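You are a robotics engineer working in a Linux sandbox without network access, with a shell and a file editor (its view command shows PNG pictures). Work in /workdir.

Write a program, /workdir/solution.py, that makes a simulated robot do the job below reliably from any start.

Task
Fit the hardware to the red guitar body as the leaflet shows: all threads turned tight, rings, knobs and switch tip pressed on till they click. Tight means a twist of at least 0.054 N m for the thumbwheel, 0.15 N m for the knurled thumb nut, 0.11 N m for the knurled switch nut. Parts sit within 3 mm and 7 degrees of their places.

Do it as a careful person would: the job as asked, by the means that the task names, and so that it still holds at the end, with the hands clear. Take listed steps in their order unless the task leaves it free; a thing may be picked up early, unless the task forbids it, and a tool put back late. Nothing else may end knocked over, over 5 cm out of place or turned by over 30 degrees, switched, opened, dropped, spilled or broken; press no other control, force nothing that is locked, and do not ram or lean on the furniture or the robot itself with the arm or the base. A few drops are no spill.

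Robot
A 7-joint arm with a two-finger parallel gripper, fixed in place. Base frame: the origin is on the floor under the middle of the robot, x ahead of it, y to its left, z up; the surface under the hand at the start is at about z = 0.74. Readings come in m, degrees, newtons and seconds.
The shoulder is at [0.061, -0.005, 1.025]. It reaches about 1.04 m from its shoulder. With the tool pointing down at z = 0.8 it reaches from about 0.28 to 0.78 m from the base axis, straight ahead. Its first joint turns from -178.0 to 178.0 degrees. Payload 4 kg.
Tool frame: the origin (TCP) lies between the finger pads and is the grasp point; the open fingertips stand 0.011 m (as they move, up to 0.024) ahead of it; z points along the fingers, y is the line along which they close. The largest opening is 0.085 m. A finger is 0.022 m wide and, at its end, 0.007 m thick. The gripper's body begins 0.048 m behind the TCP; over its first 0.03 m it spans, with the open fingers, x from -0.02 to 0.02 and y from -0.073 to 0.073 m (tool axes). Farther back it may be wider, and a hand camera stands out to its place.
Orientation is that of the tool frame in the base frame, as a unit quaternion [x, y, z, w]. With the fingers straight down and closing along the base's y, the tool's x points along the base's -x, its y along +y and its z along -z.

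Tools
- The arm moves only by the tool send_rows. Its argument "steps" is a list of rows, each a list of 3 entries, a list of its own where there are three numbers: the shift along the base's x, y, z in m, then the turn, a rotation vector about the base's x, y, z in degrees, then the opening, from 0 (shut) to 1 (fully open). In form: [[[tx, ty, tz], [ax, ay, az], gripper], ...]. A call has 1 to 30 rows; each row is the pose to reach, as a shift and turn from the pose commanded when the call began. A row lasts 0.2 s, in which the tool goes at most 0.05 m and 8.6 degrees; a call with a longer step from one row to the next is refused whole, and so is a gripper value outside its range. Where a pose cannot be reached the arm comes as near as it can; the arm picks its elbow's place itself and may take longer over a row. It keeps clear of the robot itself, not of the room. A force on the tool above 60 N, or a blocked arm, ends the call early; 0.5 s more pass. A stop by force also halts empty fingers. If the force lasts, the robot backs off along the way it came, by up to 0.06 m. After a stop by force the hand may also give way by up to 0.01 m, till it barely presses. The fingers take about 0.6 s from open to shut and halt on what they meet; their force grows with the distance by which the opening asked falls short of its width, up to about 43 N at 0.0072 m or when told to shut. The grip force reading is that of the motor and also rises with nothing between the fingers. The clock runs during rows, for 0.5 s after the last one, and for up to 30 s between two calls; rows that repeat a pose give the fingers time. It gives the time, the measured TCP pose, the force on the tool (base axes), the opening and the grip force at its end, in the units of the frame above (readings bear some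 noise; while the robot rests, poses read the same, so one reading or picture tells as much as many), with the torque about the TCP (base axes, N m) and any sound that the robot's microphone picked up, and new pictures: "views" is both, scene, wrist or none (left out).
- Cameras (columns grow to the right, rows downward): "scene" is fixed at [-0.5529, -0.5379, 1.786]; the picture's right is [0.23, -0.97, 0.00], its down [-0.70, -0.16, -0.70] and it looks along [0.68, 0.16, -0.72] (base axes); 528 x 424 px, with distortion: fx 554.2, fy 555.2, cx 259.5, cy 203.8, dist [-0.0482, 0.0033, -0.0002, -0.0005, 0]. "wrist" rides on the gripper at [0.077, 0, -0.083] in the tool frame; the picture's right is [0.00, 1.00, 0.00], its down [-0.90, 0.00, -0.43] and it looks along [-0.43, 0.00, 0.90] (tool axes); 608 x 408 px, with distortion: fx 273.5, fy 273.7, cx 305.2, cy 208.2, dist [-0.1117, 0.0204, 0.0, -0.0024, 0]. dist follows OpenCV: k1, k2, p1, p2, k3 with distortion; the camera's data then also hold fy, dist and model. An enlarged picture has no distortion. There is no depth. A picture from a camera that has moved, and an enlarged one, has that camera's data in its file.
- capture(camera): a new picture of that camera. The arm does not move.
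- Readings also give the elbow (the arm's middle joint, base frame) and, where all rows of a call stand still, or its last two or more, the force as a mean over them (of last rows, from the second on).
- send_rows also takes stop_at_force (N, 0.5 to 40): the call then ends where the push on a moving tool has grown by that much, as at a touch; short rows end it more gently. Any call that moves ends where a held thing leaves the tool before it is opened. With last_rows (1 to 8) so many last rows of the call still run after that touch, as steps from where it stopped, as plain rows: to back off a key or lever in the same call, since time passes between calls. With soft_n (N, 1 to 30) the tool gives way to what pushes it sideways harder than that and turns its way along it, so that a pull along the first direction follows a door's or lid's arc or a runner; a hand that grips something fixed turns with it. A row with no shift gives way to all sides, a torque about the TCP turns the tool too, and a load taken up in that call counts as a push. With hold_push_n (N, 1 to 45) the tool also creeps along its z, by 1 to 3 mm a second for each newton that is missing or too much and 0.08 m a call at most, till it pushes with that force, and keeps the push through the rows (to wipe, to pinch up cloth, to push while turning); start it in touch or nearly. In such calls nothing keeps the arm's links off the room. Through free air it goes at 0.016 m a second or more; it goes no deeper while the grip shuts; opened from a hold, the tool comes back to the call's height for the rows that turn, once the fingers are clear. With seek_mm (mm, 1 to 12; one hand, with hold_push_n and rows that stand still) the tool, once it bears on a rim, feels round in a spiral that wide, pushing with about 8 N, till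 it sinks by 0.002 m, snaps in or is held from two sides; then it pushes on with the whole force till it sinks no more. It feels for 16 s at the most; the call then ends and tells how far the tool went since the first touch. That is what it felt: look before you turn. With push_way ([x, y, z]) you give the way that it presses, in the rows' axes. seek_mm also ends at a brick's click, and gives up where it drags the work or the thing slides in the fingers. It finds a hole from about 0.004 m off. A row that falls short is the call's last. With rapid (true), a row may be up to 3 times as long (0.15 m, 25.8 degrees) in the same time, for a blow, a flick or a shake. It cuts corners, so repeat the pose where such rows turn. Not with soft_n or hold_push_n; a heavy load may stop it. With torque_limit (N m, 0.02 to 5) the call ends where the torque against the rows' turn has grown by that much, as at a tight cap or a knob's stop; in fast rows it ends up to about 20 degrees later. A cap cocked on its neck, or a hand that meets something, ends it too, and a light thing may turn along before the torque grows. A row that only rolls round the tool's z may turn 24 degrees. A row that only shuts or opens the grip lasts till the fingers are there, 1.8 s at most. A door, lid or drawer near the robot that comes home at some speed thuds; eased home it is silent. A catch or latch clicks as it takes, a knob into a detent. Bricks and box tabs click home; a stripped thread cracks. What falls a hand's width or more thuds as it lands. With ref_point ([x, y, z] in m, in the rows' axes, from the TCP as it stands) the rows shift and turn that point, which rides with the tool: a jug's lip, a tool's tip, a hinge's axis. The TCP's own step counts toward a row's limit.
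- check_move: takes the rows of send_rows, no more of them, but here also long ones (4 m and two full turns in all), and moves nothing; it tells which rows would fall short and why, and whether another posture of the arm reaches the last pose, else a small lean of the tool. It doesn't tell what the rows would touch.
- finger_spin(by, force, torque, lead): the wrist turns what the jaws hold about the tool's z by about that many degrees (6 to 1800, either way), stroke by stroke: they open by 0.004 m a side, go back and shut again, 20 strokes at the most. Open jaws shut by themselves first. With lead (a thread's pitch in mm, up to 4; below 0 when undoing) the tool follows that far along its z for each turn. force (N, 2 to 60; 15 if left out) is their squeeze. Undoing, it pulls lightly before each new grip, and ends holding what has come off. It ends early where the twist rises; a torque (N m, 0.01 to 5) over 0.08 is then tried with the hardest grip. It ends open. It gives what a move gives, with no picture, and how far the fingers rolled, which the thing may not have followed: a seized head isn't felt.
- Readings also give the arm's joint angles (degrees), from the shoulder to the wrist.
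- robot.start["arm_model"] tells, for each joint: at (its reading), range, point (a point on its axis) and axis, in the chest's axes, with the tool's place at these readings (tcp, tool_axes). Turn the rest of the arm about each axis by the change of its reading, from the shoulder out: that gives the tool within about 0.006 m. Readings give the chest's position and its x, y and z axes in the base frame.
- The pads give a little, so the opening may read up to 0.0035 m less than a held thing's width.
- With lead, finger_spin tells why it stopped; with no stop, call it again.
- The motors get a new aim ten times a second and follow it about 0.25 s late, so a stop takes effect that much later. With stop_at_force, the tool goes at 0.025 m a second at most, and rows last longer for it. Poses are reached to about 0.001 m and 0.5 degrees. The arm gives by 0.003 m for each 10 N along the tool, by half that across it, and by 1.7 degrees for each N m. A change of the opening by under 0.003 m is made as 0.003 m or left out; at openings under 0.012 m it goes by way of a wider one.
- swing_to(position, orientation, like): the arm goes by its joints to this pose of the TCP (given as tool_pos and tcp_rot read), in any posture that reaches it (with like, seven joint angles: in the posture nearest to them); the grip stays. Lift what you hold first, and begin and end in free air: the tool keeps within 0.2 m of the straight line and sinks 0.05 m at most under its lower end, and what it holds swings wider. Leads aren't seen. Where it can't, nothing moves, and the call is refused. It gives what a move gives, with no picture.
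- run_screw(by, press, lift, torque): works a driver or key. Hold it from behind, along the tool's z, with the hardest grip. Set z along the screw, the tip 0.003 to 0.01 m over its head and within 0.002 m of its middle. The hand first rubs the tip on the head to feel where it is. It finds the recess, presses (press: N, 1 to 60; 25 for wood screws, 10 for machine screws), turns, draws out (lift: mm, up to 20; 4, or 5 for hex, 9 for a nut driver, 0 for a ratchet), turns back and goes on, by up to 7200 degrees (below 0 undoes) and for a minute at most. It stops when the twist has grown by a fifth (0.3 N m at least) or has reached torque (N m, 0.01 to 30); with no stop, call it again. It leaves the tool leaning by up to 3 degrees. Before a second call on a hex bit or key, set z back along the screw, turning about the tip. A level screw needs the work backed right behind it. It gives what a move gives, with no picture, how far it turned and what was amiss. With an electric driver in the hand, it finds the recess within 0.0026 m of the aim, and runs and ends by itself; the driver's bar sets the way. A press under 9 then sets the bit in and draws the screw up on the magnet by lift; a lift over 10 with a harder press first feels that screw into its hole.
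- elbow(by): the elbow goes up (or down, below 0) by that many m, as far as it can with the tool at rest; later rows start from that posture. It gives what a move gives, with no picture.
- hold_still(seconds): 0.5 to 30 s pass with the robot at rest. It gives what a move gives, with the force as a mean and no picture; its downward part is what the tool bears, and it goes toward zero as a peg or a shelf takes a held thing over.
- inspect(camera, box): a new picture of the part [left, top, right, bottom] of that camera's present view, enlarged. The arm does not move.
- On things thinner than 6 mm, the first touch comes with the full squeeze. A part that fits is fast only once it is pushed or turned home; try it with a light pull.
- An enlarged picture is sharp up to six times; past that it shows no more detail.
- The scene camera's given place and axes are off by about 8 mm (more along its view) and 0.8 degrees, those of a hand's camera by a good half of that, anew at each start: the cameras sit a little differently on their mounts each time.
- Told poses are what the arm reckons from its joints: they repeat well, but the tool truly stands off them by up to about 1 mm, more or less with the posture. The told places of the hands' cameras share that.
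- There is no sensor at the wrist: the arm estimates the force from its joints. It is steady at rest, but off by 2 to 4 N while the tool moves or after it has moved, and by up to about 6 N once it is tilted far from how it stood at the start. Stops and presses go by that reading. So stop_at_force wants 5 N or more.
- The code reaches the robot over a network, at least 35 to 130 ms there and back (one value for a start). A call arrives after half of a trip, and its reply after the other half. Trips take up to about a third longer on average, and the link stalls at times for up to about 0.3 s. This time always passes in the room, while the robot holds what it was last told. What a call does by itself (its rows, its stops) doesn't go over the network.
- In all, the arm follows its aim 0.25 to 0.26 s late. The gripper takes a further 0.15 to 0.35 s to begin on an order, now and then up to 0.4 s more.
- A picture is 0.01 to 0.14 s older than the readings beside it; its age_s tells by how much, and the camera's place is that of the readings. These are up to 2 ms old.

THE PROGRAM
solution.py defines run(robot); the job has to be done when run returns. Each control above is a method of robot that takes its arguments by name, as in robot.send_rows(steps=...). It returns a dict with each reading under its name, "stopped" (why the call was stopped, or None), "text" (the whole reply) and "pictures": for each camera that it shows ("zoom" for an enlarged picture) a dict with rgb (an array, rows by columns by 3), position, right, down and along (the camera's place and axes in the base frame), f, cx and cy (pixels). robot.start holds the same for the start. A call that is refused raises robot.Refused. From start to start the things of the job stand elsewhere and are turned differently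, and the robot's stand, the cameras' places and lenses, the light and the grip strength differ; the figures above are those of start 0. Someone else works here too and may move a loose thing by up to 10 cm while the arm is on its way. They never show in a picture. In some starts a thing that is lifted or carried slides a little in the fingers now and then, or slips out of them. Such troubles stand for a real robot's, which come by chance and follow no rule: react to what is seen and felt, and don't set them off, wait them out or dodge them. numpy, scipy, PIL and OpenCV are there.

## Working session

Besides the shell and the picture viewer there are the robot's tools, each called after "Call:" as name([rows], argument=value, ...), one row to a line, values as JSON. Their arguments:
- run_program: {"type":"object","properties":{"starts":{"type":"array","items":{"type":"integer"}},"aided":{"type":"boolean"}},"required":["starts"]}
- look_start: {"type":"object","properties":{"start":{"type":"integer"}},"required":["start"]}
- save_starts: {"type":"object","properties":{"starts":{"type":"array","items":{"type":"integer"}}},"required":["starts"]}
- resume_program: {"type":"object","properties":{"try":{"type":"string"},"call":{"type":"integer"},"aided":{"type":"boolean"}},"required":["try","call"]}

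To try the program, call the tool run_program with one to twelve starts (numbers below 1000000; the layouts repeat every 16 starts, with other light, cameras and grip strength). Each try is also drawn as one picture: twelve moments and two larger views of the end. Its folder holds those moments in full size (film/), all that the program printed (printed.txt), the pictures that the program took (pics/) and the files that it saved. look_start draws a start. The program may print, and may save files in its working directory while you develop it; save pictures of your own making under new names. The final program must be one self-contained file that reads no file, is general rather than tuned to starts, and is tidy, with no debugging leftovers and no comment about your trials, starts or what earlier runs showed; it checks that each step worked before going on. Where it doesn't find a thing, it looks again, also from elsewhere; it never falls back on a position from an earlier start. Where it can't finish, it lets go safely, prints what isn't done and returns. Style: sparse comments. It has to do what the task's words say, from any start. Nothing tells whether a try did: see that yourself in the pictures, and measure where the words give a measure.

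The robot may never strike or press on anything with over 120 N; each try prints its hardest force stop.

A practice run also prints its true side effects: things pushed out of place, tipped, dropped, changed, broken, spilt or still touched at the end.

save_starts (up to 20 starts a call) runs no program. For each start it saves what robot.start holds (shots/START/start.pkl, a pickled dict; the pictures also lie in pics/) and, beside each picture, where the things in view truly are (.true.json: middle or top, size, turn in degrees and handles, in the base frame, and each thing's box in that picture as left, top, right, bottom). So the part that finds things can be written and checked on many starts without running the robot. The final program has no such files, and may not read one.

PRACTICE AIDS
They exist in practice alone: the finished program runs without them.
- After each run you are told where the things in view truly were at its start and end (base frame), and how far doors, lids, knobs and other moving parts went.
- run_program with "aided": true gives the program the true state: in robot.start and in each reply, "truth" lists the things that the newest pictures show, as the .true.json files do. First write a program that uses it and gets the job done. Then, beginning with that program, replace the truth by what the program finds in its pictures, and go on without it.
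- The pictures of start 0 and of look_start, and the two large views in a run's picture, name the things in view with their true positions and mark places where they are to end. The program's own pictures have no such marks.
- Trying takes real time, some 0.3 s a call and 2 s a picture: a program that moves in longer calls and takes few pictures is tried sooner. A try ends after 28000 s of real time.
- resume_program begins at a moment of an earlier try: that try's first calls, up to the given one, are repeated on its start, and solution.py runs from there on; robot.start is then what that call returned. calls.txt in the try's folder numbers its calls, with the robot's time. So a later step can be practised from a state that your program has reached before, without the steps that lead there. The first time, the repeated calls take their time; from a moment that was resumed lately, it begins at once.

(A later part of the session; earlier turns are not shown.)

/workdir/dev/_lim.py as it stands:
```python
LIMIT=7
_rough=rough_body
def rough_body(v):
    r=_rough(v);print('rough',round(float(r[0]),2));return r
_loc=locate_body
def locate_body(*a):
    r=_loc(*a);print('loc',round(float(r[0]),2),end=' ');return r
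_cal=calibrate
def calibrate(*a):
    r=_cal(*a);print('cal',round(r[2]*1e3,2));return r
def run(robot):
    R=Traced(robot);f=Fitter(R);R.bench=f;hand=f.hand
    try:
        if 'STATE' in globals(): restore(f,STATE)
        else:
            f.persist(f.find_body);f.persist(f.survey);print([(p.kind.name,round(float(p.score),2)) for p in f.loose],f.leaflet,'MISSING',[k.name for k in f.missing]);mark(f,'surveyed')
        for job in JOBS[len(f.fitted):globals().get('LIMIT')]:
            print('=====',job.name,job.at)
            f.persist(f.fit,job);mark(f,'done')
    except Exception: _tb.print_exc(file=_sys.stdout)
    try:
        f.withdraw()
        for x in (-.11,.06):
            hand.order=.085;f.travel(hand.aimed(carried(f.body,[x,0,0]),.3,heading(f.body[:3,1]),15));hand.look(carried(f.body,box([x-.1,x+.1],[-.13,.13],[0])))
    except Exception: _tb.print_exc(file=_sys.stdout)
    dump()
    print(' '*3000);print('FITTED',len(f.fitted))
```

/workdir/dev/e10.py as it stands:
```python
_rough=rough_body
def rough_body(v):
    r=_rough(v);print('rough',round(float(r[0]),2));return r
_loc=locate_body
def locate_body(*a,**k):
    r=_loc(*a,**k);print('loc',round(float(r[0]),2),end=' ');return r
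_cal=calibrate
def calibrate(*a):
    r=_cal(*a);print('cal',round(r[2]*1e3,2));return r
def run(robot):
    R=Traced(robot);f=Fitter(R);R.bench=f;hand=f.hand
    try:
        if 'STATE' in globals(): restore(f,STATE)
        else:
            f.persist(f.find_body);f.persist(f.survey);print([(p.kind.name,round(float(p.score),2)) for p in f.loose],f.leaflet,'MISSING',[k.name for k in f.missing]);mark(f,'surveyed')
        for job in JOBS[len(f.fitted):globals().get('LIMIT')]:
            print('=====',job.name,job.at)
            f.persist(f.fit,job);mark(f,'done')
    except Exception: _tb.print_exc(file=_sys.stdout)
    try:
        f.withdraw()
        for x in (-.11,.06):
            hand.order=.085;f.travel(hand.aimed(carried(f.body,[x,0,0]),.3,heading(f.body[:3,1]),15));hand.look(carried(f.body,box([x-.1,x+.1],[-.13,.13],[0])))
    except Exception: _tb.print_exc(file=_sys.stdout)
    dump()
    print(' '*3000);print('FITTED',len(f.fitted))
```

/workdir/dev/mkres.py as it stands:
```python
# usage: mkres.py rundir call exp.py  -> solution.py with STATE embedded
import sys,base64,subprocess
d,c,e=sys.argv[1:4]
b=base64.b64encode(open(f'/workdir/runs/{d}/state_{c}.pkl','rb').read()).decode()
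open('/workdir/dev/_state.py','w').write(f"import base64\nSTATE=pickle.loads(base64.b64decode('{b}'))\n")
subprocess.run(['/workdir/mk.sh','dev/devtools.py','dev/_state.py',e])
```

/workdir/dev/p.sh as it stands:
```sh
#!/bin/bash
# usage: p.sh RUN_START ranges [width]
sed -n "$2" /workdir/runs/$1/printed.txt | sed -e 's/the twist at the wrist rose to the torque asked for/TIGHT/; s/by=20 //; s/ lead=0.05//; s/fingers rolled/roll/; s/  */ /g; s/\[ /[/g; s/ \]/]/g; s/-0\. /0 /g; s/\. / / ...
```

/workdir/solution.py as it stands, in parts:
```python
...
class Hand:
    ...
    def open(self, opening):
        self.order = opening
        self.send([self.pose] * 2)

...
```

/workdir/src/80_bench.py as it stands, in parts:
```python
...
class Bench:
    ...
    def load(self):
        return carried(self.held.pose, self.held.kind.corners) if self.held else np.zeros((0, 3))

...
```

```bash
cd /workdir; cat src/80_bench.py src/85_handling.py
```

```text
# ---------------------------------------------------------------- looking round and moving about

PATIENCE = 9000  # seconds


class Bench:
    """Knows where things are, and moves the hand among them."""

    def __init__(self, robot):
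        self.robot, self.hand = robot, Hand(robot)
        self.table, self.body, self.leaflet = None, None, (-0.3, 0.27)
        self.loose, self.fitted, self.held, self.placed = [], [], None, None
        self.grip, self.failed_grips, self.last_seen = None, [], None

    @property
    def load(self):
        return carried(self.held.pose, self.held.kind.corners) if self.held else np.zeros((0, 3))

    @property
    def known(self):
        return self.loose + self.fitted + ([self.held] if self.held else [])

    @property
    def missing(self):
        return [kind for kind in KINDS if sum(part.kind is kind for part in self.known) < kind.count]

    def relief(self, *without):
        loose = [part for part in self.loose if part not in without]
        return Relief(self.table, self.leaflet, self.body, self.fitted, loose)

    def floor_under(self, part):
        heights = self.relief(*self.loose).heights(carried(part.pose, part.kind.corners), 0)
        return float(np.percentile(heights, 60, method="lower"))

    def lost(self, part, why):
        """Forgets a part, to be looked for round where it was, and gives the setback to raise."""
        self.last_seen = self.hand.pose[:3, 3] if part is self.held else part.middle
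        self.loose = [other for other in self.loose if other is not part]
        self.held = None
        return Setback(f"the {part.kind.name} {why}")

    def mind_time(self):
        if self.hand.reply["clock"] > PATIENCE:
            raise Defeat("it takes too long")

    def spot_body(self):
        """The body's rough pose, seen from above where the scene camera shows it or else from other places."""
        hand, scene = self.hand, self.robot.start["pictures"]["scene"]
        spots = [carried(rough_body(View(scene, told_pose(scene)))[1], [-0.02, -0.03, 0])]
        for spot in spots + [carried(about(2, a), [0.48, 0, TABLE_Z + BODY_HEIGHT]) for a in (0, -45, -90, 45, 90)]:
            hand.swing(hand.aimed(spot, 0.42, hand.bearing(spot), 25.5))
            score, body = rough_body(hand.wrap(hand.zoom(np.zeros(2), np.full(2, np.inf))))
            if score > 0.25:
                return body
        raise Defeat("the guitar body is nowhere to be seen")

    def find_body(self):
        """Measures the body's pose and the hand camera's mount from all round."""
        hand, body = self.hand, self.spot_body()
        views, poses = [], []
        for x, distance, yaw, lean in [(0, 0.26, 0, 10), (-0.09, 0.25, 80, 0), (0.09, 0.25, 80, 5),
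                                       (-0.09, 0.25, -80, 5), (0.09, 0.25, -80, 0), (0, 0.21, 0, -5)]:
            hand.follow([hand.aimed(carried(body, [x, 0, 0]), distance, heading(body[:3, 1]) + yaw, lean)])
            view = hand.look(carried(body, padded(box([-0.065, 0.065], [-0.036, 0.036], [0]), 0.012 if views else 0.03)))
            score, pose = locate_body(view, body)
            if score > 0.45:
                if not views:
                    body = level(np.r_[pose[:2, 3], body[2, 3]], heading(pose[:3, 0]))
                views.append(view)
                poses.append(pose)
        if len(views) < 4:
            raise Setback("the body's cavities are not seen")
        mount, body, error = calibrate(views, poses)
        if error > MM:
            raise Setback("the views of the body disagree")
        hand.mount, self.body, self.table = mount, body, lifted(body, -BODY_HEIGHT)

    def move_body(self, body):
        """Takes a new pose for the body, and for all that it carries."""
        for part in self.fitted + [part for part in self.loose if part.on_body] + [self.placed] * bool(self.placed):
            part.pose = body @ inverse(self.body) @ part.pose
        self.body = body

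    def check_body(self):
        """Looks at the whole body, and follows it if it has slid."""
        fittings = np.array([np.r_[at, 0] * MM for at in FITTINGS])
        self.travel(self.viewpoint(carried(self.body, [-0.03, -0.02, 0]), 0.33, 0, 22))
        view = self.look(carried(self.body, padded(fittings, 0.03)))
        found = locate_body(view, self.body, heights=(0, 7))[1]
        guesses = self.body, level(np.r_[found[:2, 3], self.body[2, 3]], heading(found[:3, 0]))
        view.screens = []
        fits = [refine([view], BODY_FEATURES, guess, (1.5, 1.5, 0.01, 0.01, 0.01, 0.6)) for guess in guesses]
        score, body = max(((support([view], BODY_FEATURES, fit), fit) for fit in fits), key=lambda fit: fit[0])
        slid = np.linalg.norm(carried(body - self.body, fittings), axis=1).max()
        if slid > 0.0015 and score > max(0.45, support([view], BODY_FEATURES, self.body) + 0.1):
            self.move_body(body)

    def overlook(self, target, tiles, half):
        """Views of tiles of the table from a pose above them."""
        self.travel(target)
        return [self.look(carried(self.table, box([x - half[0], x + half[0]], [y - half[1], y + half[1]], [0])))
                for x, y in tiles]

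    def survey(self, kinds=KINDS + RESTS):
        """Finds the loose parts and their rests beside the body and in front of it."""
        self.hand.order = FULL_OPENING
        found, sides = [], []
        for x, y, lean in ((-0.345, 0.06, 25.5), (-0.015, -0.19, 12), (0.315, 0.06, 25.5)):
            above = self.hand.aimed(carried(self.table, [x, y, 0]), 0.42, heading(self.table[:3, 1]), lean)
            if y > 0:
                views = self.overlook(above, [(x, y + shift) for shift in (-0.18, 0, 0.18)], (0.15, 0.1))
                found += sightings(views, kinds, self.table @ frame([x, y, 0]), (0.13, 0.27))
                sides += views
            else:
                views = self.overlook(above, [(x - 0.12, -0.16), (x + 0.12, -0.16)], (0.14, 0.09))
                found += sightings(views, kinds, self.table @ frame([x, -0.16, 0]), (0.21, 0.045))
        self.leaflet = leaflet_sides(sides, self.table)
        self.loose = [part for part in self.loose if part.on_body or part.views or part.kind not in kinds]
        self.loose += sifted(found, self.known)

    def take_stock(self):
        """Surveys again, and looks on the body for what is then missing."""
        kinds = [kind for kind in KINDS if kind not in self.missing]
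        self.survey(kinds + RESTS)
        for kind, x in product(kinds, (-0.11, 0.07)):
            if kind in self.missing:
                self.scan(kind, x, 0, 0)

    def scan(self, kind, x, y, yaw):
        """Looks widely round a place for a part that lies flat, on the table or on the body."""
        above = self.viewpoint(carried(self.table, [x, y, 0]), 0.36, yaw, 22)
        views = self.overlook(above, [(x, y - 0.06), (x, y + 0.06)], (0.14, 0.08))
        found = []
        for surface in [self.table] + [lifted(self.table, BODY_HEIGHT)] * bool(abs(x + 0.02) < 0.33):
            found += [part for part in sightings(views, [kind], surface @ frame([x, y, 0]), (0.125, 0.125), 0.06)
                      if abs(self.floor_under(part) - surface[2, 3]) < 0.022]
        for part in sifted(found, self.known):
            self.hunt(kind, *carried(inverse(self.table), part.middle)[:2], yaw, 0.025)

    def hunt(self, kind, x, y, yaw, half=0.065):
        """Looks close to a place for a part in any attitude, from above and then from the sides."""
        relief, spot, found = self.relief(), carried(self.table, [x, y, 0]), []
        spot[2] = relief.heights(spot, 0)
        self.travel(self.viewpoint(spot, 0.28, yaw, 25))
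        known = [(part.kind.shape, part.pose) for part in self.known] + [(BODY_FEATURES, self.body)]
        hunt = Hunt(self.look(padded(spot[None], half + kind.radius)), kind, relief, known)
        for poses in islice(hunt.suspects(spot, half), 3):
            side_views = []
            for turn in (-60, 60):
                self.travel(self.viewpoint(poses[0][:3, 3], 0.21, turn, -5))
                side_views.append(self.view_of(poses[0], kind, 0.025))
            found.append(hunt.confirmed(poses, side_views))
            if found[-1].score > 0.8:
                break
        best = max(found, key=lambda part: part.score, default=None)
        if best and best.score > (0.5 if yaw else 0.62):
            self.loose.append(best)

    def search(self, kind):
        """Looks where a part was last seen, then ever farther from there, then all over again from other sides."""
        self.hand.order = FULL_OPENING
        wide = [(x, y) for y in (-0.09, 0.1) for x in (-0.36, -0.14, 0.08, 0.31)] + [(-0.36, 0.27), (0.31, 0.27)]
        close = [(x, y) for x in np.arange(-0.41, 0.4, 0.13) for y in np.arange(-0.14, 0.3, 0.13)
                 if y < LEAFLET_FOOT or not self.leaflet[0] < x < self.leaflet[1]]
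        looks = [(self.scan, at, 0.6) for at in wide] + [(self.hunt, at, 1.0) for at in close]
        if self.last_seen is not None:
            near = carried(inverse(self.table), self.last_seen)[:2]
            looks = [(self.scan, near, 0.0), (self.hunt, near, 0.0)] + looks
            looks.sort(key=lambda look: look[2] * np.linalg.norm(near - look[1]))
        rounds = sorted(product((0, 70, -70), enumerate(looks)), key=lambda r: r[1][0] * (5 if r[0] else 1))
        for yaw, (_, (look, at, _)) in rounds:
            self.mind_time()
            try:
                look(kind, *at, yaw)
            except Setback as setback:
                print(f"Passing over a place: {setback}.")
            if kind not in self.missing:
                return
        raise Defeat(f"a {kind.name} is nowhere to be seen")

    def headroom(self, relief, tool):
        """By how much a pose must rise for the hand and its load to be well clear."""
        need = relief.intrusion(tool, [max(self.hand.order, self.hand.width)], 6)
        if self.held:
            need = max(need, relief.depth(carried(tool, self.load), 6))
        return max(0.0, need + 0.008)

    def route(self, goal):
        """The way to a pose, low over what is in the way and round the leaflet."""
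        hand, relief, load = self.hand, self.relief(), self.load
        opening = max(hand.order, hand.width)

        def detour(T):
            x, y, _ = carried(relief.back, T[:3, 3])
            side = min(0, self.leaflet[0] - 0.13 - x) if x < 0 else max(0, self.leaflet[1] + 0.13 - x)
            aside = frame(self.table[:3, 0] * side * (y > 0.15)) @ T
            return [aside, frame(-self.table[:3, 1] * max(0, y - 0.04)) @ aside]

        def raised(poses):
            need = np.array([self.headroom(relief, T) for T in poses])
            s = np.cumsum([0] + [np.linalg.norm((a - b)[:2, 3]) + 0.003 for a, b in zip(poses, poses[1:])])
            z = np.array([T[2, 3] for T in poses])
            slack = (np.abs(s[:, None] - s) - 0.02).clip(0) + 1.0 * (need == 0)
            rise = ((z + need - slack).max(1) - z).clip(0)
            return [hand.within_reach(lifted(T, h)) for T, h in zip(poses, rise)]
        start = hand.pose
        out, back = detour(start), detour(goal)
        wanted = min([0.015] + [relief.gap(T, opening, load) - 0.002 for T in (start, goal)])
        routes = []
        for way in ([], [out[1], back[1]], out + back[::-1]):
            poses = raised(hand.path([start] + way + [goal]))
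            routes.append((min(wanted, *(relief.gap(T, opening, load) for T in poses)), poses))
            if routes[-1][0] >= wanted:
                break
        gap, poses = max(routes, key=lambda route: route[0])
        if gap < min(wanted, 0) - 0.003:
            raise Setback("there is no way round the leaflet")
        return poses + [goal, goal]

    def travel(self, goal):
        hand = self.hand
        for _ in range(2):
            if hand.flipped and not self.held:
                hand.unflip()
            hand.follow(self.route(goal))
            if self.held or not hand.flipped:
                return

    def look(self, points):
        view = self.hand.look(points)
        view.screens = [(part.kind.shape, part.pose) for part in self.fitted]
        return view

    def view_of(self, pose, kind, margin=0.008):
        return self.look(padded(carried(pose, kind.corners), margin))

    def viewpoint(self, target, distance, yaw, lean):
        """A free pose from which to see the target."""
        relief, hand = self.relief(), self.hand
        for back, turn in product((0, 0.04, 0.09, 0.16), (0, -30, 30, -60, 60)):
            T = hand.aimed(target, distance + back, hand.bearing(target) + yaw + turn, lean)
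            if relief.gap(T, hand.order) > 0.015 and relief.intrusion(T, [hand.order], 6) < -0.01 and hand.keeps_clear(T):
                return T
        raise Setback("there is no room to look from")


# ---------------------------------------------------------------- picking up and setting down

TOPPLE_GAP = 0.024


class Handler(Bench):
    """Picks parts up and lays them down."""

    def watch(self, part):
        """Corrects a loose part's pose from a close look."""
        view = self.view_of(part.pose, part.kind)
        part.views = part.views[-2:] + [view]
        pose = fit_part(part.views, part.kind, part.pose, self.floor_under(part), 0.06)
        upright = frame(UP * part.kind.height / 2, pose[:3, :3].T)
        pose = refine([view], part.kind.shape, pose, (0.6, 0.6, 0.01, 0.01, 0.01, 0.01), upright)
        afloat = (len(part.views) < 3 and not part.kind.perch
                  and self.relief(part).depth(carried(pose, part.kind.inside), 3) < -0.003)
        if afloat or support([view], part.kind.shape, pose) < 0.5:
            raise self.lost(part, "is not where it was")
        part.pose = pose

    def study(self, part):
        """Looks from two sides at a part that may have slid askew on its rest."""
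        if part.kind in (WHEEL, WASHER) and not part.views:
            for yaw in (-60, 60):
                self.travel(self.viewpoint(part.middle, 0.2, yaw, -5))
                self.watch(part)

    def best_grip(self, part):
        """The best grip that the arm can get to and that has not failed before."""
        def cost(grip):
            return grip.cost + 4 * sum(alike(grip.tool, T, 0.01, 15) for T in self.failed_grips)
        for grip in sorted(grips(part, self.relief(part), self.hand), key=cost)[:30]:
            if self.hand.keeps_clear(self.hand.within_reach(grip.tool @ frame(-0.045 * UP)), grip.tool):
                return grip
        raise self.lost(part, "cannot be gripped where it seems to lie")

    def neighbour_to_move(self, part):
        """A loose part that is too close for a safe grip on this one, if there is any."""
        def risk(target, *gone):
            return min((grip.risk for grip in grips(target, self.relief(target, *gone), self.hand)), default=99)
        near = sorted((other for other in self.loose if other is not part and other.kind not in RESTS
                       and part.gap_to(other) < 0.04), key=part.gap_to)
        worry = risk(part) if near else 0
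        if worry >= 2 and risk(part, *near) <= worry - 2:
            return min((other for other in near if risk(other) < worry), key=lambda other: risk(part, other), default=None)

    def approach(self, part):
        """Comes close to a part, looking on the way, till the best grip holds good."""
        hand = self.hand
        self.study(part)
        for looks in range(5):
            self.grip = self.best_grip(part)
            start = self.grip.tool @ frame(-0.045 * UP)
            if looks and alike(start, hand.pose, 0.008, 11.5):
                break
            hand.order = self.grip.opening
            self.travel(hand.within_reach(start))
            self.watch(part)
        return self.grip

    def grasp(self, part, grip):
        hand = self.hand
        hand.order = grip.opening
        hand.line(grip.tool @ frame(-0.028 * UP), rest=2)
        hand.line(grip.tool, 0.003, stop_at_force=8)
        if apart(hand.pose, grip.tool) > 0.0025:
            hand.line(hand.pose @ frame(-0.02 * UP))
            raise self.lost(part, "has something in the fingers' way")
        if grip.bite < 0.0035 and hand.lower(lifted(grip.tool, -0.006)) > 0.0008:
            hand.line(lifted(hand.pose, fingertip(grip.width) - fingertip(grip.opening) - 0.0008))
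        elif abs(hand.pose[2, 3] - grip.tool[2, 3]) > 0.0005:
            hand.line(grip.tool, 0.001, rest=2, stop_at_force=8)
        hand.open(max(0.0, grip.width - 0.009))
        if not -0.004 < hand.width - grip.width < 0.003:
            raise self.lost(part, "was not gripped")
        self.loose.remove(part)
        miss = inverse(hand.pose) @ grip.tool
        part.pose, part.views = nudge(np.r_[miss[:3, 3], rotvec(miss)] * (1, 0, 1, 0, 1, 0)) @ grip.held, []
        self.held = part
        if hand.line(hand.within_reach(lifted(hand.pose, 0.016)), 0.004, stop_at_force=15):
            raise self.lost(part, "did not come up")
        self.feel_hold()

    @property
    def slipped(self):
        return self.held and self.hand.width < min(self.hand.order + 0.002, self.grip.width - 0.004)

    def feel_hold(self):
        if self.slipped:
            raise self.lost(self.held, "has slipped out of the fingers")

    def spoiled(self, why):
        """Marks the grip as one to be changed, and gives the setback to raise."""
        self.grip = self.grip._replace(final=False)
        return Setback(f"the {self.held.kind.name} {why}")

    def check_hold(self):
        """Measures how the part sits between the fingers: as it was taken, or sunk, or shifted in any way."""
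        self.feel_hold()
        part, shape = self.held, self.held.kind.shape
        view = self.view_of(self.hand.pose @ part.pose, part.kind, 0.006)
        axes = frame(UP * part.kind.height / 2, part.pose[:3, :3].T)
        guesses = [((0.5, 0.3, 0.01, 0.01, 0.01, 0.5), 0.1)]
        if tilt_of(part.pose) < 10:
            guesses += [((0.2, 0.3, 2, 0.01, 0.01, 0.5), 0.03), ((2, 0.3, 2, 2, 6, 2), 0.0)]
        fits = []
        for spread, odds in guesses:
            fit = refine([view], shape, view.tool @ part.pose, spread, axes)
            score, held = support([view], shape, fit), inverse(view.tool) @ fit
            if score > 0.5:
                fits.append((score + odds - 0.1 * max(0.0, abs(held[0, 3] - part.pose[0, 3]) / MM - 0.6), held))
        if not fits:
            raise self.spoiled("sits askew in the fingers")
        part.pose = max(fits, key=lambda fit: fit[0])[1]

    def let_go(self, gap=0.008, back=0.03):
        hand = self.hand
        self.held = None
        hand.open(min(hand.width + gap, FULL_OPENING))
        hand.line(hand.within_reach(hand.pose @ frame(-back * UP)), 0.01)

    def strain(self, relief, tool, gap):
        """How awkward it is to let go at a pose, and by how much the fingers must stay above it."""
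        hand = self.hand
        joints = hand.joints(lifted(tool, 0.035)) and hand.joints(tool)
        if not joints or relief.gap(tool, hand.width + gap, self.load) < 0.01:
            return np.inf, 0.0
        rise = max(0.0, relief.intrusion(tool, (hand.width, hand.width + gap), 2))
        return rise / 0.002 + abs(joints[6]) / 70 + abs(joints[4]) / 90, rise

    def resting_places(self, lying, surface, patches, margin):
        """Free poses for the held part on patches of a surface, the easiest first."""
        part, relief, places = self.held, self.relief(), []
        footprint = part.kind.inside * (1.1, 1.1, 1)
        for at, yaw in product(patches, range(0, 360, 15)):
            pose = surface @ level(np.r_[at, 0] * MM, yaw) @ lying
            under, tool = carried(pose, footprint), pose @ inverse(part.pose)
            if np.abs(np.r_[relief.heights(under, 0), relief.heights(under, margin)] - surface[2, 3]).max() < MM:
                cost, rise = self.strain(relief, tool, 0.012)
                if cost < np.inf and rise < 0.005 and tool[2, 2] < -0.4:
                    places.append((cost, pose, rise))
        return [place[1:] for place in sorted(places, key=lambda place: place[0])]

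    def brinks(self, lying):
        """Tool poses that let the held part fall into a posture on the body, the lower finger beyond the edge."""
        kind, relief, places = self.held.kind, self.relief(), []
        tool = toppling(kind, self.held.pose, lying)
        if tool is None:
            return []
        room = grid(np.linspace(-0.022, 0.022, 9), np.linspace(-0.008 - kind.length / 2, kind.length / 2, 23))
        for (point, way), turn, inset in product(zip(*along(BODY_OUTLINE, 0, 12)), (-15, 0, 15), (0.021, 0.016)):
            place = self.body @ level(point, heading(-way) + turn) @ frame([0, -inset, 0])
            heights = relief.heights(carried(place, room), 0) - self.body[2, 3]
            if heights.max() < MM and heights[room[..., 1] < 0.008].min() > -MM:
                cost, rise = self.strain(relief, place @ tool, TOPPLE_GAP)
                if cost < np.inf and rise == 0:
                    places.append((cost - 100 * inset + abs(turn) / 30, place @ tool))
        return [tool for _, tool in sorted(places, key=lambda place: place[0])]

    def lay(self, tool, height, gap):
        """Lowers the held part till it touches, or to a height above a pose, and lets go."""
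        self.travel(lifted(tool, height + 0.014))
        self.feel_hold()
        self.hand.lower(lifted(tool, height))
        self.let_go(gap)

    def set_aside(self):
        """Lays the held part down, the right way up if it can be, where it can be taken in a better grip."""
        part, relief = self.held, self.relief()
        grounds = [(self.body, FREE_PATCHES, 4), (self.table, TABLE_PATCHES, 13)][::-1 if part.hinders else 1]
        for turns_left, lying in enumerate(part.kind.preferred):
            places = self.resting_places(lying, *grounds[0]) or self.resting_places(lying, *grounds[1])
            if places:
                break
            for tool in self.brinks(lying)[:10]:
                if self.hand.keeps_clear(lifted(tool, 0.012)):
                    self.lay(tool, -0.003, TOPPLE_GAP)
                    self.last_seen = carried(tool, part.middle)
                    return self.search(part.kind)
        else:
            raise Setback(f"there is no place to lay the {part.kind.name} down")
        pose, rise = next((place for place in places[:40] if any(
            grip.cost < 6 + 7 * turns_left for grip in grips(Part(part.kind, place[0]), relief, self.hand))), places[0])
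        self.lay(pose @ inverse(part.pose), rise - 0.001, 0.01)
        part.pose, part.hinders = pose, False
        self.loose.append(part)
```

```bash
cd /workdir; cat src/87_fitting.py src/90_run.py
```

```text
# ---------------------------------------------------------------- the job

# The fingers turn a nut by sweep degrees a stroke, their tips so many mm above the body and offset from its axis.
Stroke = namedtuple("Stroke", "tips offset sweep")
Thread = namedtuple("Thread", "turns torque first last")
WHEEL_THREAD = Thread(3, 0.14, Stroke(1.8, 0, 210), Stroke(1.8, 0, 210))
SWITCH_THREAD = Thread(6, 0.2, Stroke(3.5, 0, 210), Stroke(3.5, 0, 210))
STUD_THREAD = Thread(6, 0.25, Stroke(18.2, 0, 210), Stroke(12.5, 3, 34))


class Job:
    """A part's place on the body; heights (mm) of the fitting's top, and of the part's foot when put on and when home."""

    def __init__(self, name, kind, at, entry, rest, home, thread=None):
        self.name, self.kind, self.at, self.thread = name, kind, at, thread
        self.seat, self.depth, self.play = level(np.r_[at, home] * MM), (entry - home) * MM, (rest - home) * MM
        self.press = rest > home and not thread


JOBS = ([Job("thumbwheel", WHEEL, at, 19.1, 5.4, 3.1, WHEEL_THREAD) for at in POSTS]
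        + [Job("switch washer", WASHER, SWITCH, 21, 0, 0), Job("tailpiece", TAILPIECE, (-133, 0), 21.1, 2.1, 2.1),
           Job("switch nut", SWITCH_NUT, SWITCH, 21, 8.1, 2, SWITCH_THREAD)]
        + [Job("thumb nut", THUMB_NUT, at, 21.1, 17.7, 10, STUD_THREAD) for at in STUDS]
        + [Job("pad", PAD, at, 0, -20, -20) for at in CAVITIES]
        + [Job(f"{colour} pickup", PICKUP, at, 0, -12, -12) for colour, at in zip(("black", "silver"), CAVITIES)]
        + [Job("ring", RING, at, 10, 1.6, 0) for at in CAVITIES]
        + [Job("pickguard", GUARD, (48.8, -73.3), 13.2, 7, 7), Job("bridge", BRIDGE, (-89, 0), 19.1, 8.1, 8.1),
           Job("switch tip", TIP, SWITCH, 21, 13.5, 12)]
        + [Job(f"{colour} knob", KNOB, at, 12.2, 3.8, 2.3) for colour, at in zip(("black", "black", "gold", "gold"), POTS)])


class Fitter(Handler):
    """Fits the parts one by one."""

    def choose(self, job):
        """The easiest part to take among those that suit; the dark ones of a kind are fitted first."""
        while job.kind in self.missing:
            self.search(job.kind)
        wanted = sum(other.name == job.name for other in JOBS[len(self.fitted):])
        parts = sorted((part for part in self.loose if part.kind is job.kind), key=lambda part: part.colour[0])
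        for part in parts:
            if apart(part.pose, self.body @ job.seat) < job.kind.radius + job.depth:
                return part
        return min(parts[:wanted], key=lambda part: -5 * part.on_body + min(
            (grip.cost for grip in grips(part, self.relief(part), self.hand)), default=99))

    def hindrance(self, job, part):
        """A loose part that must be moved before this one can be taken and fitted."""
        place = Part(job.kind, self.body @ job.seat)
        for other in self.loose:
            if other is not part and other.on_body and other.gap_to(place) < 0.022:
                return other
        self.study(part)
        return self.neighbour_to_move(part)

    def seat_under(self, job, part):
        """The job's seat, turned as the part is, if the part already lies on its fitting."""
        seat, corners = self.body @ job.seat, job.kind.corners
        turn = heading((inverse(seat) @ part.pose)[:3, 0])
        seat = seat @ about(2, turn - wrapped(turn, job.kind.period) if job.kind.period else turn)
        off = carried(inverse(seat) @ part.pose, corners) - corners
        sunk = job.kind is PAD and np.abs(off[:, :2]).max() < 0.008 and part.middle[2] < self.body[2, 3]
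        if sunk or np.abs(off[:, :2]).max() < 0.0018 and off[:, 2].max() < job.play + 0.0025:
            return seat

    def put_on(self, job):
        """Gets a suitable part onto its fitting, changing the grip as need be; tells whether it was not there yet."""
        for _ in range(10):
            if not self.held:
                part = self.choose(job)
                seat = self.seat_under(job, part)
                if seat is not None:
                    self.loose.remove(part)
                    self.placed, part.pose = part, seat
                    return False
                target = self.hindrance(job, part) or part
                target.hinders = target is not part
                self.grasp(target, self.approach(target))
                part.views = []
            if self.grip.final and not self.held.hinders:
                seat = self.insert(job)
                if job.press and tilt_of(self.hand.pose) < 10:
                    self.press_on()
                self.placed = Part(job.kind, seat)
                self.let_go(0.007)
                return True
            self.failed_grips.append(self.grip.tool)
            self.set_aside()
        raise Setback(f"the {job.name} cannot be taken upright")

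    def sight_body(self, at):
        """The body's pose as the fittings near a place show it from here."""
        def near(p):
            return np.hypot(*np.subtract(p, at)) < 60
        solids = sum((FITTINGS[place] for place in FITTINGS if near(place)), [])
        solids += [Solid(circle(job.kind.width / MM, *job.at), *(job.seat[2, 3] + np.r_[0, job.kind.height]) / MM)
                   for job in JOBS[:len(self.fitted)] if job.thread and near(job.at)]
        shape = Shape(solids, [rim for place, rim in RIMS.items() if near(place)])
        points = np.vstack([solid.corners for solid in shape.solids] + [p for p, _ in shape.marks])
        view = self.look(carried(self.body, padded(points, 0.006)))
        view.screens.append((self.held.kind.shape, view.tool @ self.held.pose))
        fits = [refine([view], shape, self.body, (doubt, doubt, 0.01, 0.01, 0.01, 0.01), frame(np.r_[at, 0] * MM))
                for doubt in (0.6, 2.5)]
        score, body = max(((support([view], shape, fit) - 0.15 * i, fit) for i, fit in enumerate(fits)),
                          key=lambda fit: fit[0])
        if score > 0.55 and apart(body, self.body) > 0.0012:
            self.move_body(body)
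        return body if score > 0.45 else self.body

    def insert(self, job):
        """Lowers the held part onto its fitting as far as it or the fingers will go; gives its seat."""
        hand, relief, part = self.hand, self.relief(), self.held

        def tool(body, turn, height=0.0):
            return lifted(body @ job.seat @ about(2, turn) @ inverse(part.pose), height)
        cost, turn = min((self.strain(relief, tool(self.body, turn), 0.008)[0], turn)
                         for turn in range(0, 360, job.kind.period or 10))
        if cost == np.inf:
            raise self.spoiled("cannot be brought to its place in this grip")
        above = tool(self.body, turn, job.depth + 0.014)
        aside = (-0.02, 0, 0) if job.kind.radius < 0.015 else (-0.03, job.kind.width / 2 + 0.018, 0)
        aside = frame(carried(level((0, 0, 0), heading(above[:3, 0])), aside)) @ above
        headroom = max(self.headroom(relief, T) for T in hand.path([aside, above]))
        self.travel(lifted(aside, headroom))
        self.check_hold()
        body, relief = self.sight_body(job.at), self.relief()
        hand.line(tool(body, turn, job.depth + 0.014 + headroom))
        hand.settle(tool(body, turn, job.depth + 0.002))
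        rise = max(-0.001, relief.intrusion(tool(body, turn), (hand.width, hand.width + 0.006)) + 0.0008)
        stop = max(rise, job.play)
        enough = stop + np.clip((job.depth - stop) / 2, 0.002, 0.003)
        self.feel_hold()
        hand.clicked = False
        height = rise + hand.lower(tool(body, turn, rise))
        for _ in range(3):
            if height > enough and job.kind is not PAD:
                hand.push(9, seek_mm=3)
                height = rise + hand.pose[2, 3] - tool(body, turn, rise)[2, 3]
        self.feel_hold()
        if height > enough and job.kind is not PAD:
            hand.line(tool(body, turn, job.depth + 0.01), 0.005)
            part.misses += 1
            raise Setback(f"the {job.name} did not go on") if part.misses % 2 else self.spoiled("does not go on")
        return body @ job.seat @ about(2, turn)

    def wring(self, job, tool):
        """Whether the nut bears its torque."""
        hand = self.hand
        hand.settle(tool)
        outcome = hand.ask("finger_spin", by=14, torque=job.thread.torque, lead=0.05)
        hand.open(hand.order)
        return "rose to the torque" in str(outcome)

    def tighten(self, job, fresh):
        """Runs a nut down its thread in long strokes, then with the fingers deep beside it till it is tight."""
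        hand, across = self.hand, self.body[:3, 1]
        turns, _, first, last = job.thread
        wide, shut = job.kind.width + 0.007, job.kind.width - 0.003

        def tool(stroke, turn):
            axis = np.r_[self.placed.pose[:2, 3], self.body[2, 3] + stroke.tips * MM + fingertip(job.kind.width)]
            return level(axis, turn) @ pointing(across * np.copysign(stroke.offset * MM, job.at[1]), heading(across))

        def turning(stroke, turn):
            now = wrapped(heading(hand.pose[:3, 0]) - heading(across))
            return [tool(stroke, a) for a in np.linspace(now, turn, 3 + int(abs(turn - now) / (8 if stroke.offset else 23)))]

        def twist(stroke, **limit):
            hand.roll(turning(stroke, stroke.sweep / 2), wide)
            return hand.roll(turning(stroke, -stroke.sweep / 2), shut, **limit)

        def get_round(stroke):
            hand.order = wide
            self.travel(lifted(tool(stroke, 0), 0.025))
            hand.settle(lifted(tool(stroke, 0), 0.019))
            return hand.lower(tool(stroke, 0)) < 0.002
        left, tight = 360 * turns, False
        if not get_round(first if fresh else last):
            return False
        if fresh:
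            for _ in range(int(0.8 * left / first.sweep)):
                twist(first)
                left -= first.sweep
            if first != last:
                hand.roll(turning(first, 0), wide)
                if not get_round(last):
                    return False
        for count in range(360 * turns // last.sweep + 15):
            if twist(last, torque_limit=0.33) or count >= left // last.sweep:
                turn = 6 + (10 if last.offset else 15) * (1 - count % 3)
                hand.roll(turning(last, turn), wide)
                tight = all(self.wring(job, tool(last, turn)) for _ in range(2))
                if tight:
                    break
        hand.line(lifted(hand.pose, 0.035), 0.01)
        hand.ask("elbow", by=0.2)
        return tight

    def press_on(self):
        for force in (25, 38):
            if not self.hand.clicked:
                self.hand.lower(lifted(self.hand.pose, -(force + 10) * ARM_GIVE - 0.004), force)
        if not self.hand.clicked:
            self.hand.push(45)

    def touch(self, job, seat):
        """Sets the fingertips on a placed part; gives the tool's pose where it would be seated."""
        hand = self.hand
        hand.order = 0.041 * (job.kind is RING)
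        tool = pointing(carried(seat, UP * job.kind.height) + UP * fingertip(hand.order), heading(self.body[:3, 1]))
        above = lifted(tool, max(0.025, job.depth + 0.008))
        self.travel(above)
        hand.settle(lifted(above, -0.006))
        hand.lower(lifted(tool, -0.004))
        return tool

    def press(self, job, seat):
        """Presses a part home with the fingertips."""
        tool = self.touch(job, seat)
        self.press_on()
        self.hand.line(lifted(tool, 0.035), 0.01)
        if not self.hand.clicked:
            raise Setback(f"the {job.name} did not click")

    def tamp(self, job, seat):
        """Whether a pad is felt on its cavity's floor, after pushes on its middle and its ends if need be."""
        hand = self.hand
        for y in (0, -0.022, 0.022, 0):
            tool = self.touch(job, seat @ frame([0, y, 0]))
            if hand.pose[2, 3] > tool[2, 3] + 0.0012:
                hand.lower(lifted(tool, -0.004), 15)
            error = hand.pose[2, 3] - tool[2, 3]
            hand.line(lifted(tool, 0.045), 0.01)
            if y == 0 and not 0.002 < error < job.depth - 0.003:
                return abs(error) < 0.002
        return False

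    def sits(self, job, leeway=0.0):
        """Whether the placed part is seen on its seat, or at most leeway above it."""
        for yaw in (0, 50, -50):
            if yaw > 0:
                self.check_body()
            seat = self.placed.pose
            if yaw:
                self.travel(self.viewpoint(seat[:3, 3], 0.19, yaw, 0))
            view = self.view_of(seat, job.kind, 0.012)
            view.screens.append((CAVITY_WALLS, self.body))
            pose = refine([view], job.kind.shape, lifted(seat, leeway / 2), (0.4, 0.4, 2.5, 1, 1, 0.5))
            x, y, z = carried(inverse(seat), pose[:3, 3])
            if (support([view], job.kind.shape, pose) > 0.6 and np.hypot(x, y) < 0.0025
                    and -0.003 < z < leeway + 0.0025 and tilt_of(pose) < 5):
                return True
        return False

    def fit(self, job):
        hand = self.hand
        fresh = not self.placed and self.put_on(job)
        part, seen = self.placed, bool(self.placed.views)
        if job.press and not hand.clicked and (seen or self.sits(job, 0.005)):
            self.press(job, part.pose)
        fast = self.tighten(job, fresh) if job.thread else hand.clicked or not job.press
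        if fast and job.kind is THUMB_NUT:
            self.check_body()
        done = fast and (self.tamp(job, part.pose) if job.kind is PAD else seen or self.sits(job))
        self.placed = None
        if not done:
            raise self.lost(part, "is not in its place")
        self.fitted.append(part)
        hand.clicked, self.failed_grips = False, []

    def recover(self):
        """Comes free after a setback."""
        hand = self.hand
        if self.grip:
            self.failed_grips.append(self.grip.tool)
        hand.unload()
        if self.slipped:
            print(f"Also, {self.lost(self.held, 'has slipped out of the fingers')}.")
        if self.held:
            hand.line(hand.within_reach(lifted(hand.pose, 0.01)), 0.01)
        else:
            self.let_go()
        if hand.flipped:
            hand.unflip()
        if self.loose and not self.held:
            self.check_body()

    def persist(self, step, *arguments):
        """Repeats a step after setbacks, now and then taking stock of the whole bench."""
        for attempt in range(16):
            self.mind_time()
            try:
                if attempt:
                    self.recover()
                if attempt % 5 == 4 and self.loose and not (self.held or self.placed):
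                    self.take_stock()
                return step(*arguments)
            except Setback as setback:
                print(f"Setback: {setback}.")
        raise Defeat("too many setbacks in a row")

    def withdraw(self):
        """Lays down what is still held and takes the hand away."""
        hand = self.hand
        if self.held:
            try:
                self.set_aside()
            except Setback:
                hand.line(lifted(hand.pose, -0.15), 0.005, stop_at_force=7)
                self.let_go()
        hand.line(hand.within_reach(lifted(hand.pose, 0.08)))


def run(robot):
    fitter = Fitter(robot)
    try:
        fitter.persist(fitter.find_body)
        fitter.persist(fitter.survey)
        for job in JOBS:
            fitter.persist(fitter.fit, job)
    except (Defeat, Setback) as trouble:
        print(f"Giving up: {trouble}.")
    try:
        fitter.withdraw()
    except (Defeat, Setback) as trouble:
        print(f"The hand could not be withdrawn: {trouble}.")
    left = JOBS[len(fitter.fitted):]
    print("Not fitted: " + ", ".join(job.name for job in left) if left else "All the hardware is fitted.")
```

```bash
cd /workdir; (echo "LIMIT=7"; cat dev/e10.py) > dev/_lim.py; python3 dev/mkres.py 026_start23 200 dev/_lim.py; python3 -c "import ast;ast.parse(open('solution.py').read())"; grep '^== done' runs/026_start24/printed.txt | head -8 | tr '\n' ';'; sed -n '/thumb nut (-133, 41)/,/== done/p' runs/026_start24/printed.txt | grep -c .
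```

```text
== done at call 89 t=226;== done at call 140 t=370;== done at call 164 t=410;== done at call 183 t=444;== done at call 264 t=685;== done at call 383 t=1051;== done at call 495 t=1392;== done at call 518 t=1432;19
```

Call:
resume_program(try="026_start23", call=200)

```text
start 23: the program ran to its end; ended at 1292 s after 289 calls; force stops 0; side effects: none; picture: runs/028_start23/film.png
truly, at the start (base frame, m): pickup pad middle [0.057, -0.561, 0.744], turned -130.0 degrees; silver pickup middle [0.05, -0.663, 0.751], turned -144.0 degrees; pickup pad middle [0.544, -0.095, 0.744], turned -110.0 degrees; black pickup middle [0.477, -0.158, 0.751], turned 66.0 degrees; guitar bridge middle [0.657, -0.344, 0.747], turned -102.0 degrees; tailpiece middle [0.714, -0.463, 0.747], turned -68.0 degrees; switch washer middle [0.104, -0.729, 0.749], turned -135.0 degrees; pickguard middle [0.215, -0.779, 0.749], turned -135.0 degrees; pickup ring middle [0.181, -0.688, 0.743], turned -138.0 degrees; pickup ring middle [0.513, -0.277, 0.743], turned -135.0 degrees; thumbwheel middle [0.549, -0.221, 0.744], turned -133.0 degrees; knurled thumb nut middle [0.399, -0.193, 0.745], turned -64.0 degrees; thumbwheel middle [0.572, -0.176, 0.751], turned -135.0 degrees; knurled thumb nut middle [0.481, -0.297, 0.745], turned -146.0 degrees; gold knob middle [0.34, -0.847, 0.747], turned -13.0 degrees; gold knob middle [0.765, -0.304, 0.747], turned 9.0 degrees
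truly, at the end (base frame, m): pickup pad middle [0.057, -0.561, 0.744], turned -130.0 degrees; silver pickup middle [0.05, -0.663, 0.751], turned -144.0 degrees; pickup pad middle [0.544, -0.095, 0.744], turned -110.0 degrees; black pickup middle [0.477, -0.158, 0.751], turned 66.0 degrees; guitar bridge middle [0.657, -0.344, 0.747], turned -102.0 degrees; tailpiece middle [0.415, -0.397, 0.795], turned -136.0 degrees; switch washer middle [0.294, -0.646, 0.787], turned -124.0 degrees; pickguard middle [0.215, -0.779, 0.749], turned -135.0 degrees; pickup ring middle [0.181, -0.688, 0.743], turned -138.0 degrees; pickup ring middle [0.513, -0.277, 0.743], turned -135.0 degrees; thumbwheel middle [0.358, -0.402, 0.792], turned -153.0 degrees; knurled thumb nut middle [0.444, -0.426, 0.801], turned -98.0 degrees; thumbwheel middle [0.41, -0.454, 0.792], turned -166.0 degrees; knurled thumb nut middle [0.387, -0.368, 0.801], turned 115.0 degrees; gold knob middle [0.34, -0.847, 0.747], turned -13.0 degrees; black knob middle [0.01, -0.729, 0.747], turned -111.0 degrees
                                                                                                                                                                                                                                                                                                                                                                                                                                                                                                                                                                                                                                                                                                                                                                                                                                                                                                                                                                                                                                                                                                                                                                                                                                                                                                                                                               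                                                                                                                                                                                                                                                                                                                                                                                                                                                                                                                                                                                                                                                                                                                                                                                                                                                                                                                                                                                                                                                                                                                                                                                                                           
FITTED 7
```

```bash
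cd /workdir; dev/p.sh 028_start23 '22,140p' 170
```

```text
 [278] sits True [0.3 -0.2 0.1] rot[0 -0.7 -0.3] sup 0.90
== done at call 278 t=716
===== thumb nut (-133, 41)
 [278] hindrance None
 [282] watch [-266.2 -154.8 0.7] rot[0 0 -45.4] sup 0.85
 [283] approach thumb nut final=True risk=0.0 cost=0.0 tilt=0 width=21 open=32 held=[0 0 26.2]
 #285 stop8 p[-265.9 -154.1 -19.7] F[1.4 -1.6 1.3] w32.4 j=25,-4 
 #286 stop8 p[-266.6 -155 -18.7] F[1.1 -2.3 0.1] w32.4 j=26,-4 
 [288] grasp w=20.5 g=43
 [290] check_hold shift [0.2 0.2 0] rot [0 0 -0.3] sup [0.92, 0.92, 0.93] w=20.5
 [291] sight_body [-0.2 0.3] sup 0.89 0.89
 #295 stop7 p[-133.6 41.6 45] F[1 -2.4 0.4] w20.5 j=58,-1 row 6: touch 
 [295] insert foot [0.1 0.4 8.4] rot[0 -0.1 -0.1]
 #301 stop7 p[-133 41.3 41.7] F[-0.4 -1.3 1.1] w27.3 j=57,3 
 #322 stop7 p[-132.5 45 36.7] F[0.1 -2.2 1.2] w28.1 j=59,-11 
 #340 send torque=0.33 p[-134.3 44.4 37.7] F[-0.4 -0.2 0.9] w20.8 j=60,2 row 3: the torque grew by the amount asked 
 #344 fing by=14 torque=0.25 p[-133.1 44.2 36.4] F[0.4 -1.4 1.5] w29.7 j=58,-24 {'roll': 14.0, 'strokes': 1}
 #361 fing by=14 torque=0.25 p[-133.5 44.9 36.5] F[0.4 -0.6 0.7] w31.3 j=57,-22 {'roll': 14.0, 'strokes': 1}
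 #368 fing by=14 torque=0.25 p[-134.4 44.4 36.2] F[0 -0.5 -0.4] w30.8 j=57,2 TIGHT {'roll': 1.0, 'strokes': 2}
 #372 fing by=14 torque=0.25 p[-134.5 44.4 35.9] F[0.1 -1.6 -0.3] w29.7 j=58,6 TIGHT {'roll': 1.0, 'strokes': 2}
 [375] tighten True calls 78
loc 0.86 [378] check_body [0 0 0] rot[0 0 0] seen [(0.86, '[-0.8 -0.2 -0.6] rot[0 -0.5 -0.1]')]
 [379] sits True [-0.3 -0.6 0.6] rot[-0.2 0.4 -0.3] sup 0.92
== done at call 379 t=992
===== thumb nut (-133, -41)
 [379] hindrance None
 [382] watch [-251.2 -23.6 0.2] rot[0 0 -9.7] sup 0.94
 [383] approach thumb nut final=True risk=3.1 cost=3.8 tilt=0 width=21 open=26 held=[0 0 26.6]
 #385 stop8 p[-250.5 -23.4 -19.8] F[-0.4 -0.6 0.3] w26.5 j=45,60 
 #386 stop8 p[-251.7 -24 -18.7] F[1.2 -1.9 -0.8] w26.5 j=44,59 
 [388] grasp w=20.5 g=34
 [390] check_hold shift [-0.1 0.2 -0] rot [0 0 -0.2] sup [0.93, 0.93, 0.93] w=20.5
 [391] sight_body [-0.8 0.2] sup 0.91 0.90
 #395 stop7 p[-133.8 -40.1 44.6] F[0.5 -0.4 -0.8] w20.5 j=48,-2 row 7: touch 
 [395] insert foot [0.1 -0.1 7.6] rot[0.2 -0.4 0.3]
 #401 stop7 p[-134 -40.7 40.9] F[0.7 0.4 1.1] w27.5 j=46,2 
 #422 stop7 p[-133.5 -43.8 36.7] F[-0.9 -1.3 1] w28.1 j=47,-12 
 #438 send torque=0.33 p[-134.6 -43.7 36.5] F[1.1 0.3 1.4] w20.5 j=47,-19 row 7: the torque grew by the amount asked 
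 #442 fing by=14 torque=0.25 p[-133.9 -44 36.2] F[-0.5 -1 2.1] w30.5 j=46,-15 {'roll': 14.0, 'strokes': 1}
 #451 send torque=0.33 p[-134.1 -43.4 36.3] F[-1 -1 1.2] w20.5 j=46,-6 row 5: the torque grew by the amount asked 
 #455 fing by=14 torque=0.25 p[-134.9 -43.7 35.3] F[0.3 -1.1 0.7] w31.6 j=46,-20 {'roll': 14.0, 'strokes': 1}
 #466 fing by=14 torque=0.25 p[-134.1 -43.7 36.3] F[1.1 -0.4 -0.7] w29.7 j=46,-17 {'roll': 14.0, 'strokes': 1}
 #473 fing by=14 torque=0.25 p[-134.1 -43.2 36.2] F[0.4 -1.9 1.4] w31.6 j=46,-1 TIGHT {'roll': 1.0, 'strokes': 2}
 #477 fing by=14 torque=0.25 p[-133.3 -43.1 36.2] F[-0.4 -0.7 1.1] w31.6 j=46,2 TIGHT {'roll': 13.0, 'strokes': 2}
 [480] tighten True calls 83
loc 0.87 [483] check_body [-1 0.1 0] rot[0 0 -0.3] seen [(0.76, '[-1 0.1 0] rot[0 0 -0.3]')]
 [484] sits True [-0.8 0.5 -1.3] rot[0.9 0 0.1] sup 0.94
== done at call 484 t=1283
 
FITTED 7
```

```bash
cd /workdir
python3 - <<'E'
import json,glob
f=sorted(glob.glob('/workdir/shots/*/pics/*wrist*.true.json'))[0];d=json.load(open(f));print(f);print(d[:2] if isinstance(d,list) else {k:(v[:2] if isinstance(v,list) else v) for k,v in d.items()})
E
cat dev/off.py; cat dev/show.py; cat dev/t_h18.py
```

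```text
/workdir/shots/0/pics/000_wrist.true.json
{'time_s': 0.0, 'things': [{'name': 'pickup pad', 'centre': [0.151, -0.432, 0.744], 'size': [0.038, 0.07, 0.008], 'yaw': -133.0, 'tilt': 0, 'foot_top_z': [0.74, 0.748]}, {'name': 'silver pickup', 'centre': [0.024, -0.487, 0.751], 'size': [0.038, 0.07, 0.022], 'yaw': 65.0, 'tilt': 0, 'foot_top_z': [0.74, 0.762]}]}
import glob,pickle,time,sys,os
exec(''.join(open(f).read() for f in sorted(glob.glob('/workdir/src/*.py'))))
np.set_printoptions(precision=2,suppress=True,linewidth=170)
class Lazy(dict):
    def __missing__(e,k):
        if k!='view': raise KeyError(k)
        p=dict(e['pic'])
        if 'jpg' in p: p['rgb']=cv2.imdecode(np.frombuffer(p['jpg'],np.uint8),1)
        return View(p,e['camera'],e['tool'],e['opening'])
def loadrun(d):
    D=pickle.load(open(d+'/log.pkl','rb'));D['log']=[Lazy(e) for e in D['log']]
    return D
def survey_dir(s): return sorted(d for n in('008','009','010') for d in glob.glob(f'/workdir/runs/{n}_start{s}'))[-1]
def sheet(ims,cols,out,sc=1):
    H=max(i.shape[0] for i in ims);W=max(i.shape[1] for i in ims);rows=(len(ims)+cols-1)//cols
    o=np.zeros((H*rows,W*cols,3),np.uint8)
    for k,i in enumerate(ims): o[k//cols*H:k//cols*H+i.shape[0],k%cols*W:k%cols*W+i.shape[1]]=np.clip(i,0,255)
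    if sc!=1: o=cv2.resize(o,None,fx=sc,fy=sc,interpolation=cv2.INTER_AREA)
    cv2.imwrite(out,o[:,:,::-1])
def overlay(view,items,colour=(0,255,0)):
    im=np.ascontiguousarray(view.rgb).copy()
    for shape,pose in items:
        p,_=shape.edges(carried(inverse(pose),view.camera[:3,3]));uv=view.project(carried(pose,p))
        for u in uv[view.shows(uv)]: cv2.circle(im,tuple(int(a) for a in np.round(u*16)),10,colour,-1,cv2.LINE_AA,4)
    return im
# usage: show.py cols scale run:call ...   -> v/a.png
exec(open('/workdir/dev/off.py').read())
cols,sc=int(sys.argv[1]),float(sys.argv[2]);ims=[];C={}
for a in sys.argv[3:]:
    r,cs=a.split(':');d=glob.glob(f'/workdir/runs/{r}')[0]
    if d not in C: C[d]={e['call']:e for e in loadrun(d)['log']}
    for c in cs.split(','):
        c=int(c) if c!='last' else max(C[d]);k=min(C[d],key=lambda x:abs(x-c));im=np.ascontiguousarray(C[d][k]['view'].rgb).copy()
        cv2.putText(im,f'{r} {k}',(4,16),0,.55,(0,255,0),2);ims.append(im)
sheet(ims,cols,'/workdir/v/a.png',sc)
exec(open('/workdir/dev/off.py').read())
def bench_state(d,c):
    S=pickle.load(open(f'/workdir/runs/{d}/state_{c}.pkl','rb'));K={k.name:k for k in KINDS+RESTS}
    P={g:[Part(K[a[0]],a[1]) for a in S['parts'][g]] for g in('loose','fitted')}
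    return S,P['loose'],P['fitted']
def rel(b,P):
    Q=inverse(b)@P;return f"{Q[:3,3]*1e3} z{Q[:3,2]} y{Q[:3,1]}"
if __name__=='__main__':
  L={c:Lazy(e) for c,e in pickle.load(open('/workdir/v/l18.pkl','rb')).items()}
  S,loose,fitted=bench_state('026_start18',174);body=S['body'];kind=TAILPIECE
  loose=[p for p in loose if p.kind is not kind]
  relief=Relief(lifted(body,-BODY_HEIGHT),S['leaflet'],body,fitted,loose)
  known=[(p.kind.shape,p.pose) for p in loose+fitted]+[(BODY_FEATURES,body)]
  ims=[];C=sorted(L)
  for a in(212,221,635,324-21,327):
    a=min(C,key=lambda c:abs(c-a));i=C.index(a);V=[L[k]['view'] for k in C[i:i+3]];print(C[i:i+3])
    h=Hunt(V[0],kind,relief,known);spot=carried(body,{212:[-.1336,0,0],221:[-.15,-.01,0],635:[-.1336,0,0],303:[-.02,.12,0],327:[-.02,-.14,-.046]}.get(a,[-.1336,0,0]))
    t=time.time();poses=next(h.suspects(spot,.065),None);print(time.time()-t)
    if not poses: continue
    for p in poses[:3]: print(rel(body,p),round(h.merit(V[:1],p),2),[round(float(support([v],kind.shape,p)),2) for v in V])
    t=time.time();part=h.confirmed(poses,V[1:]);print('=>',time.time()-t,rel(body,part.pose),part.score,[round(float(support([v],kind.shape,part.pose)),2) for v in V])
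    ims+=[overlay(v,[(kind.shape,part.pose)]) for v in V]
  sheet(ims[:9],3,'/workdir/v/a.png',.85)
```

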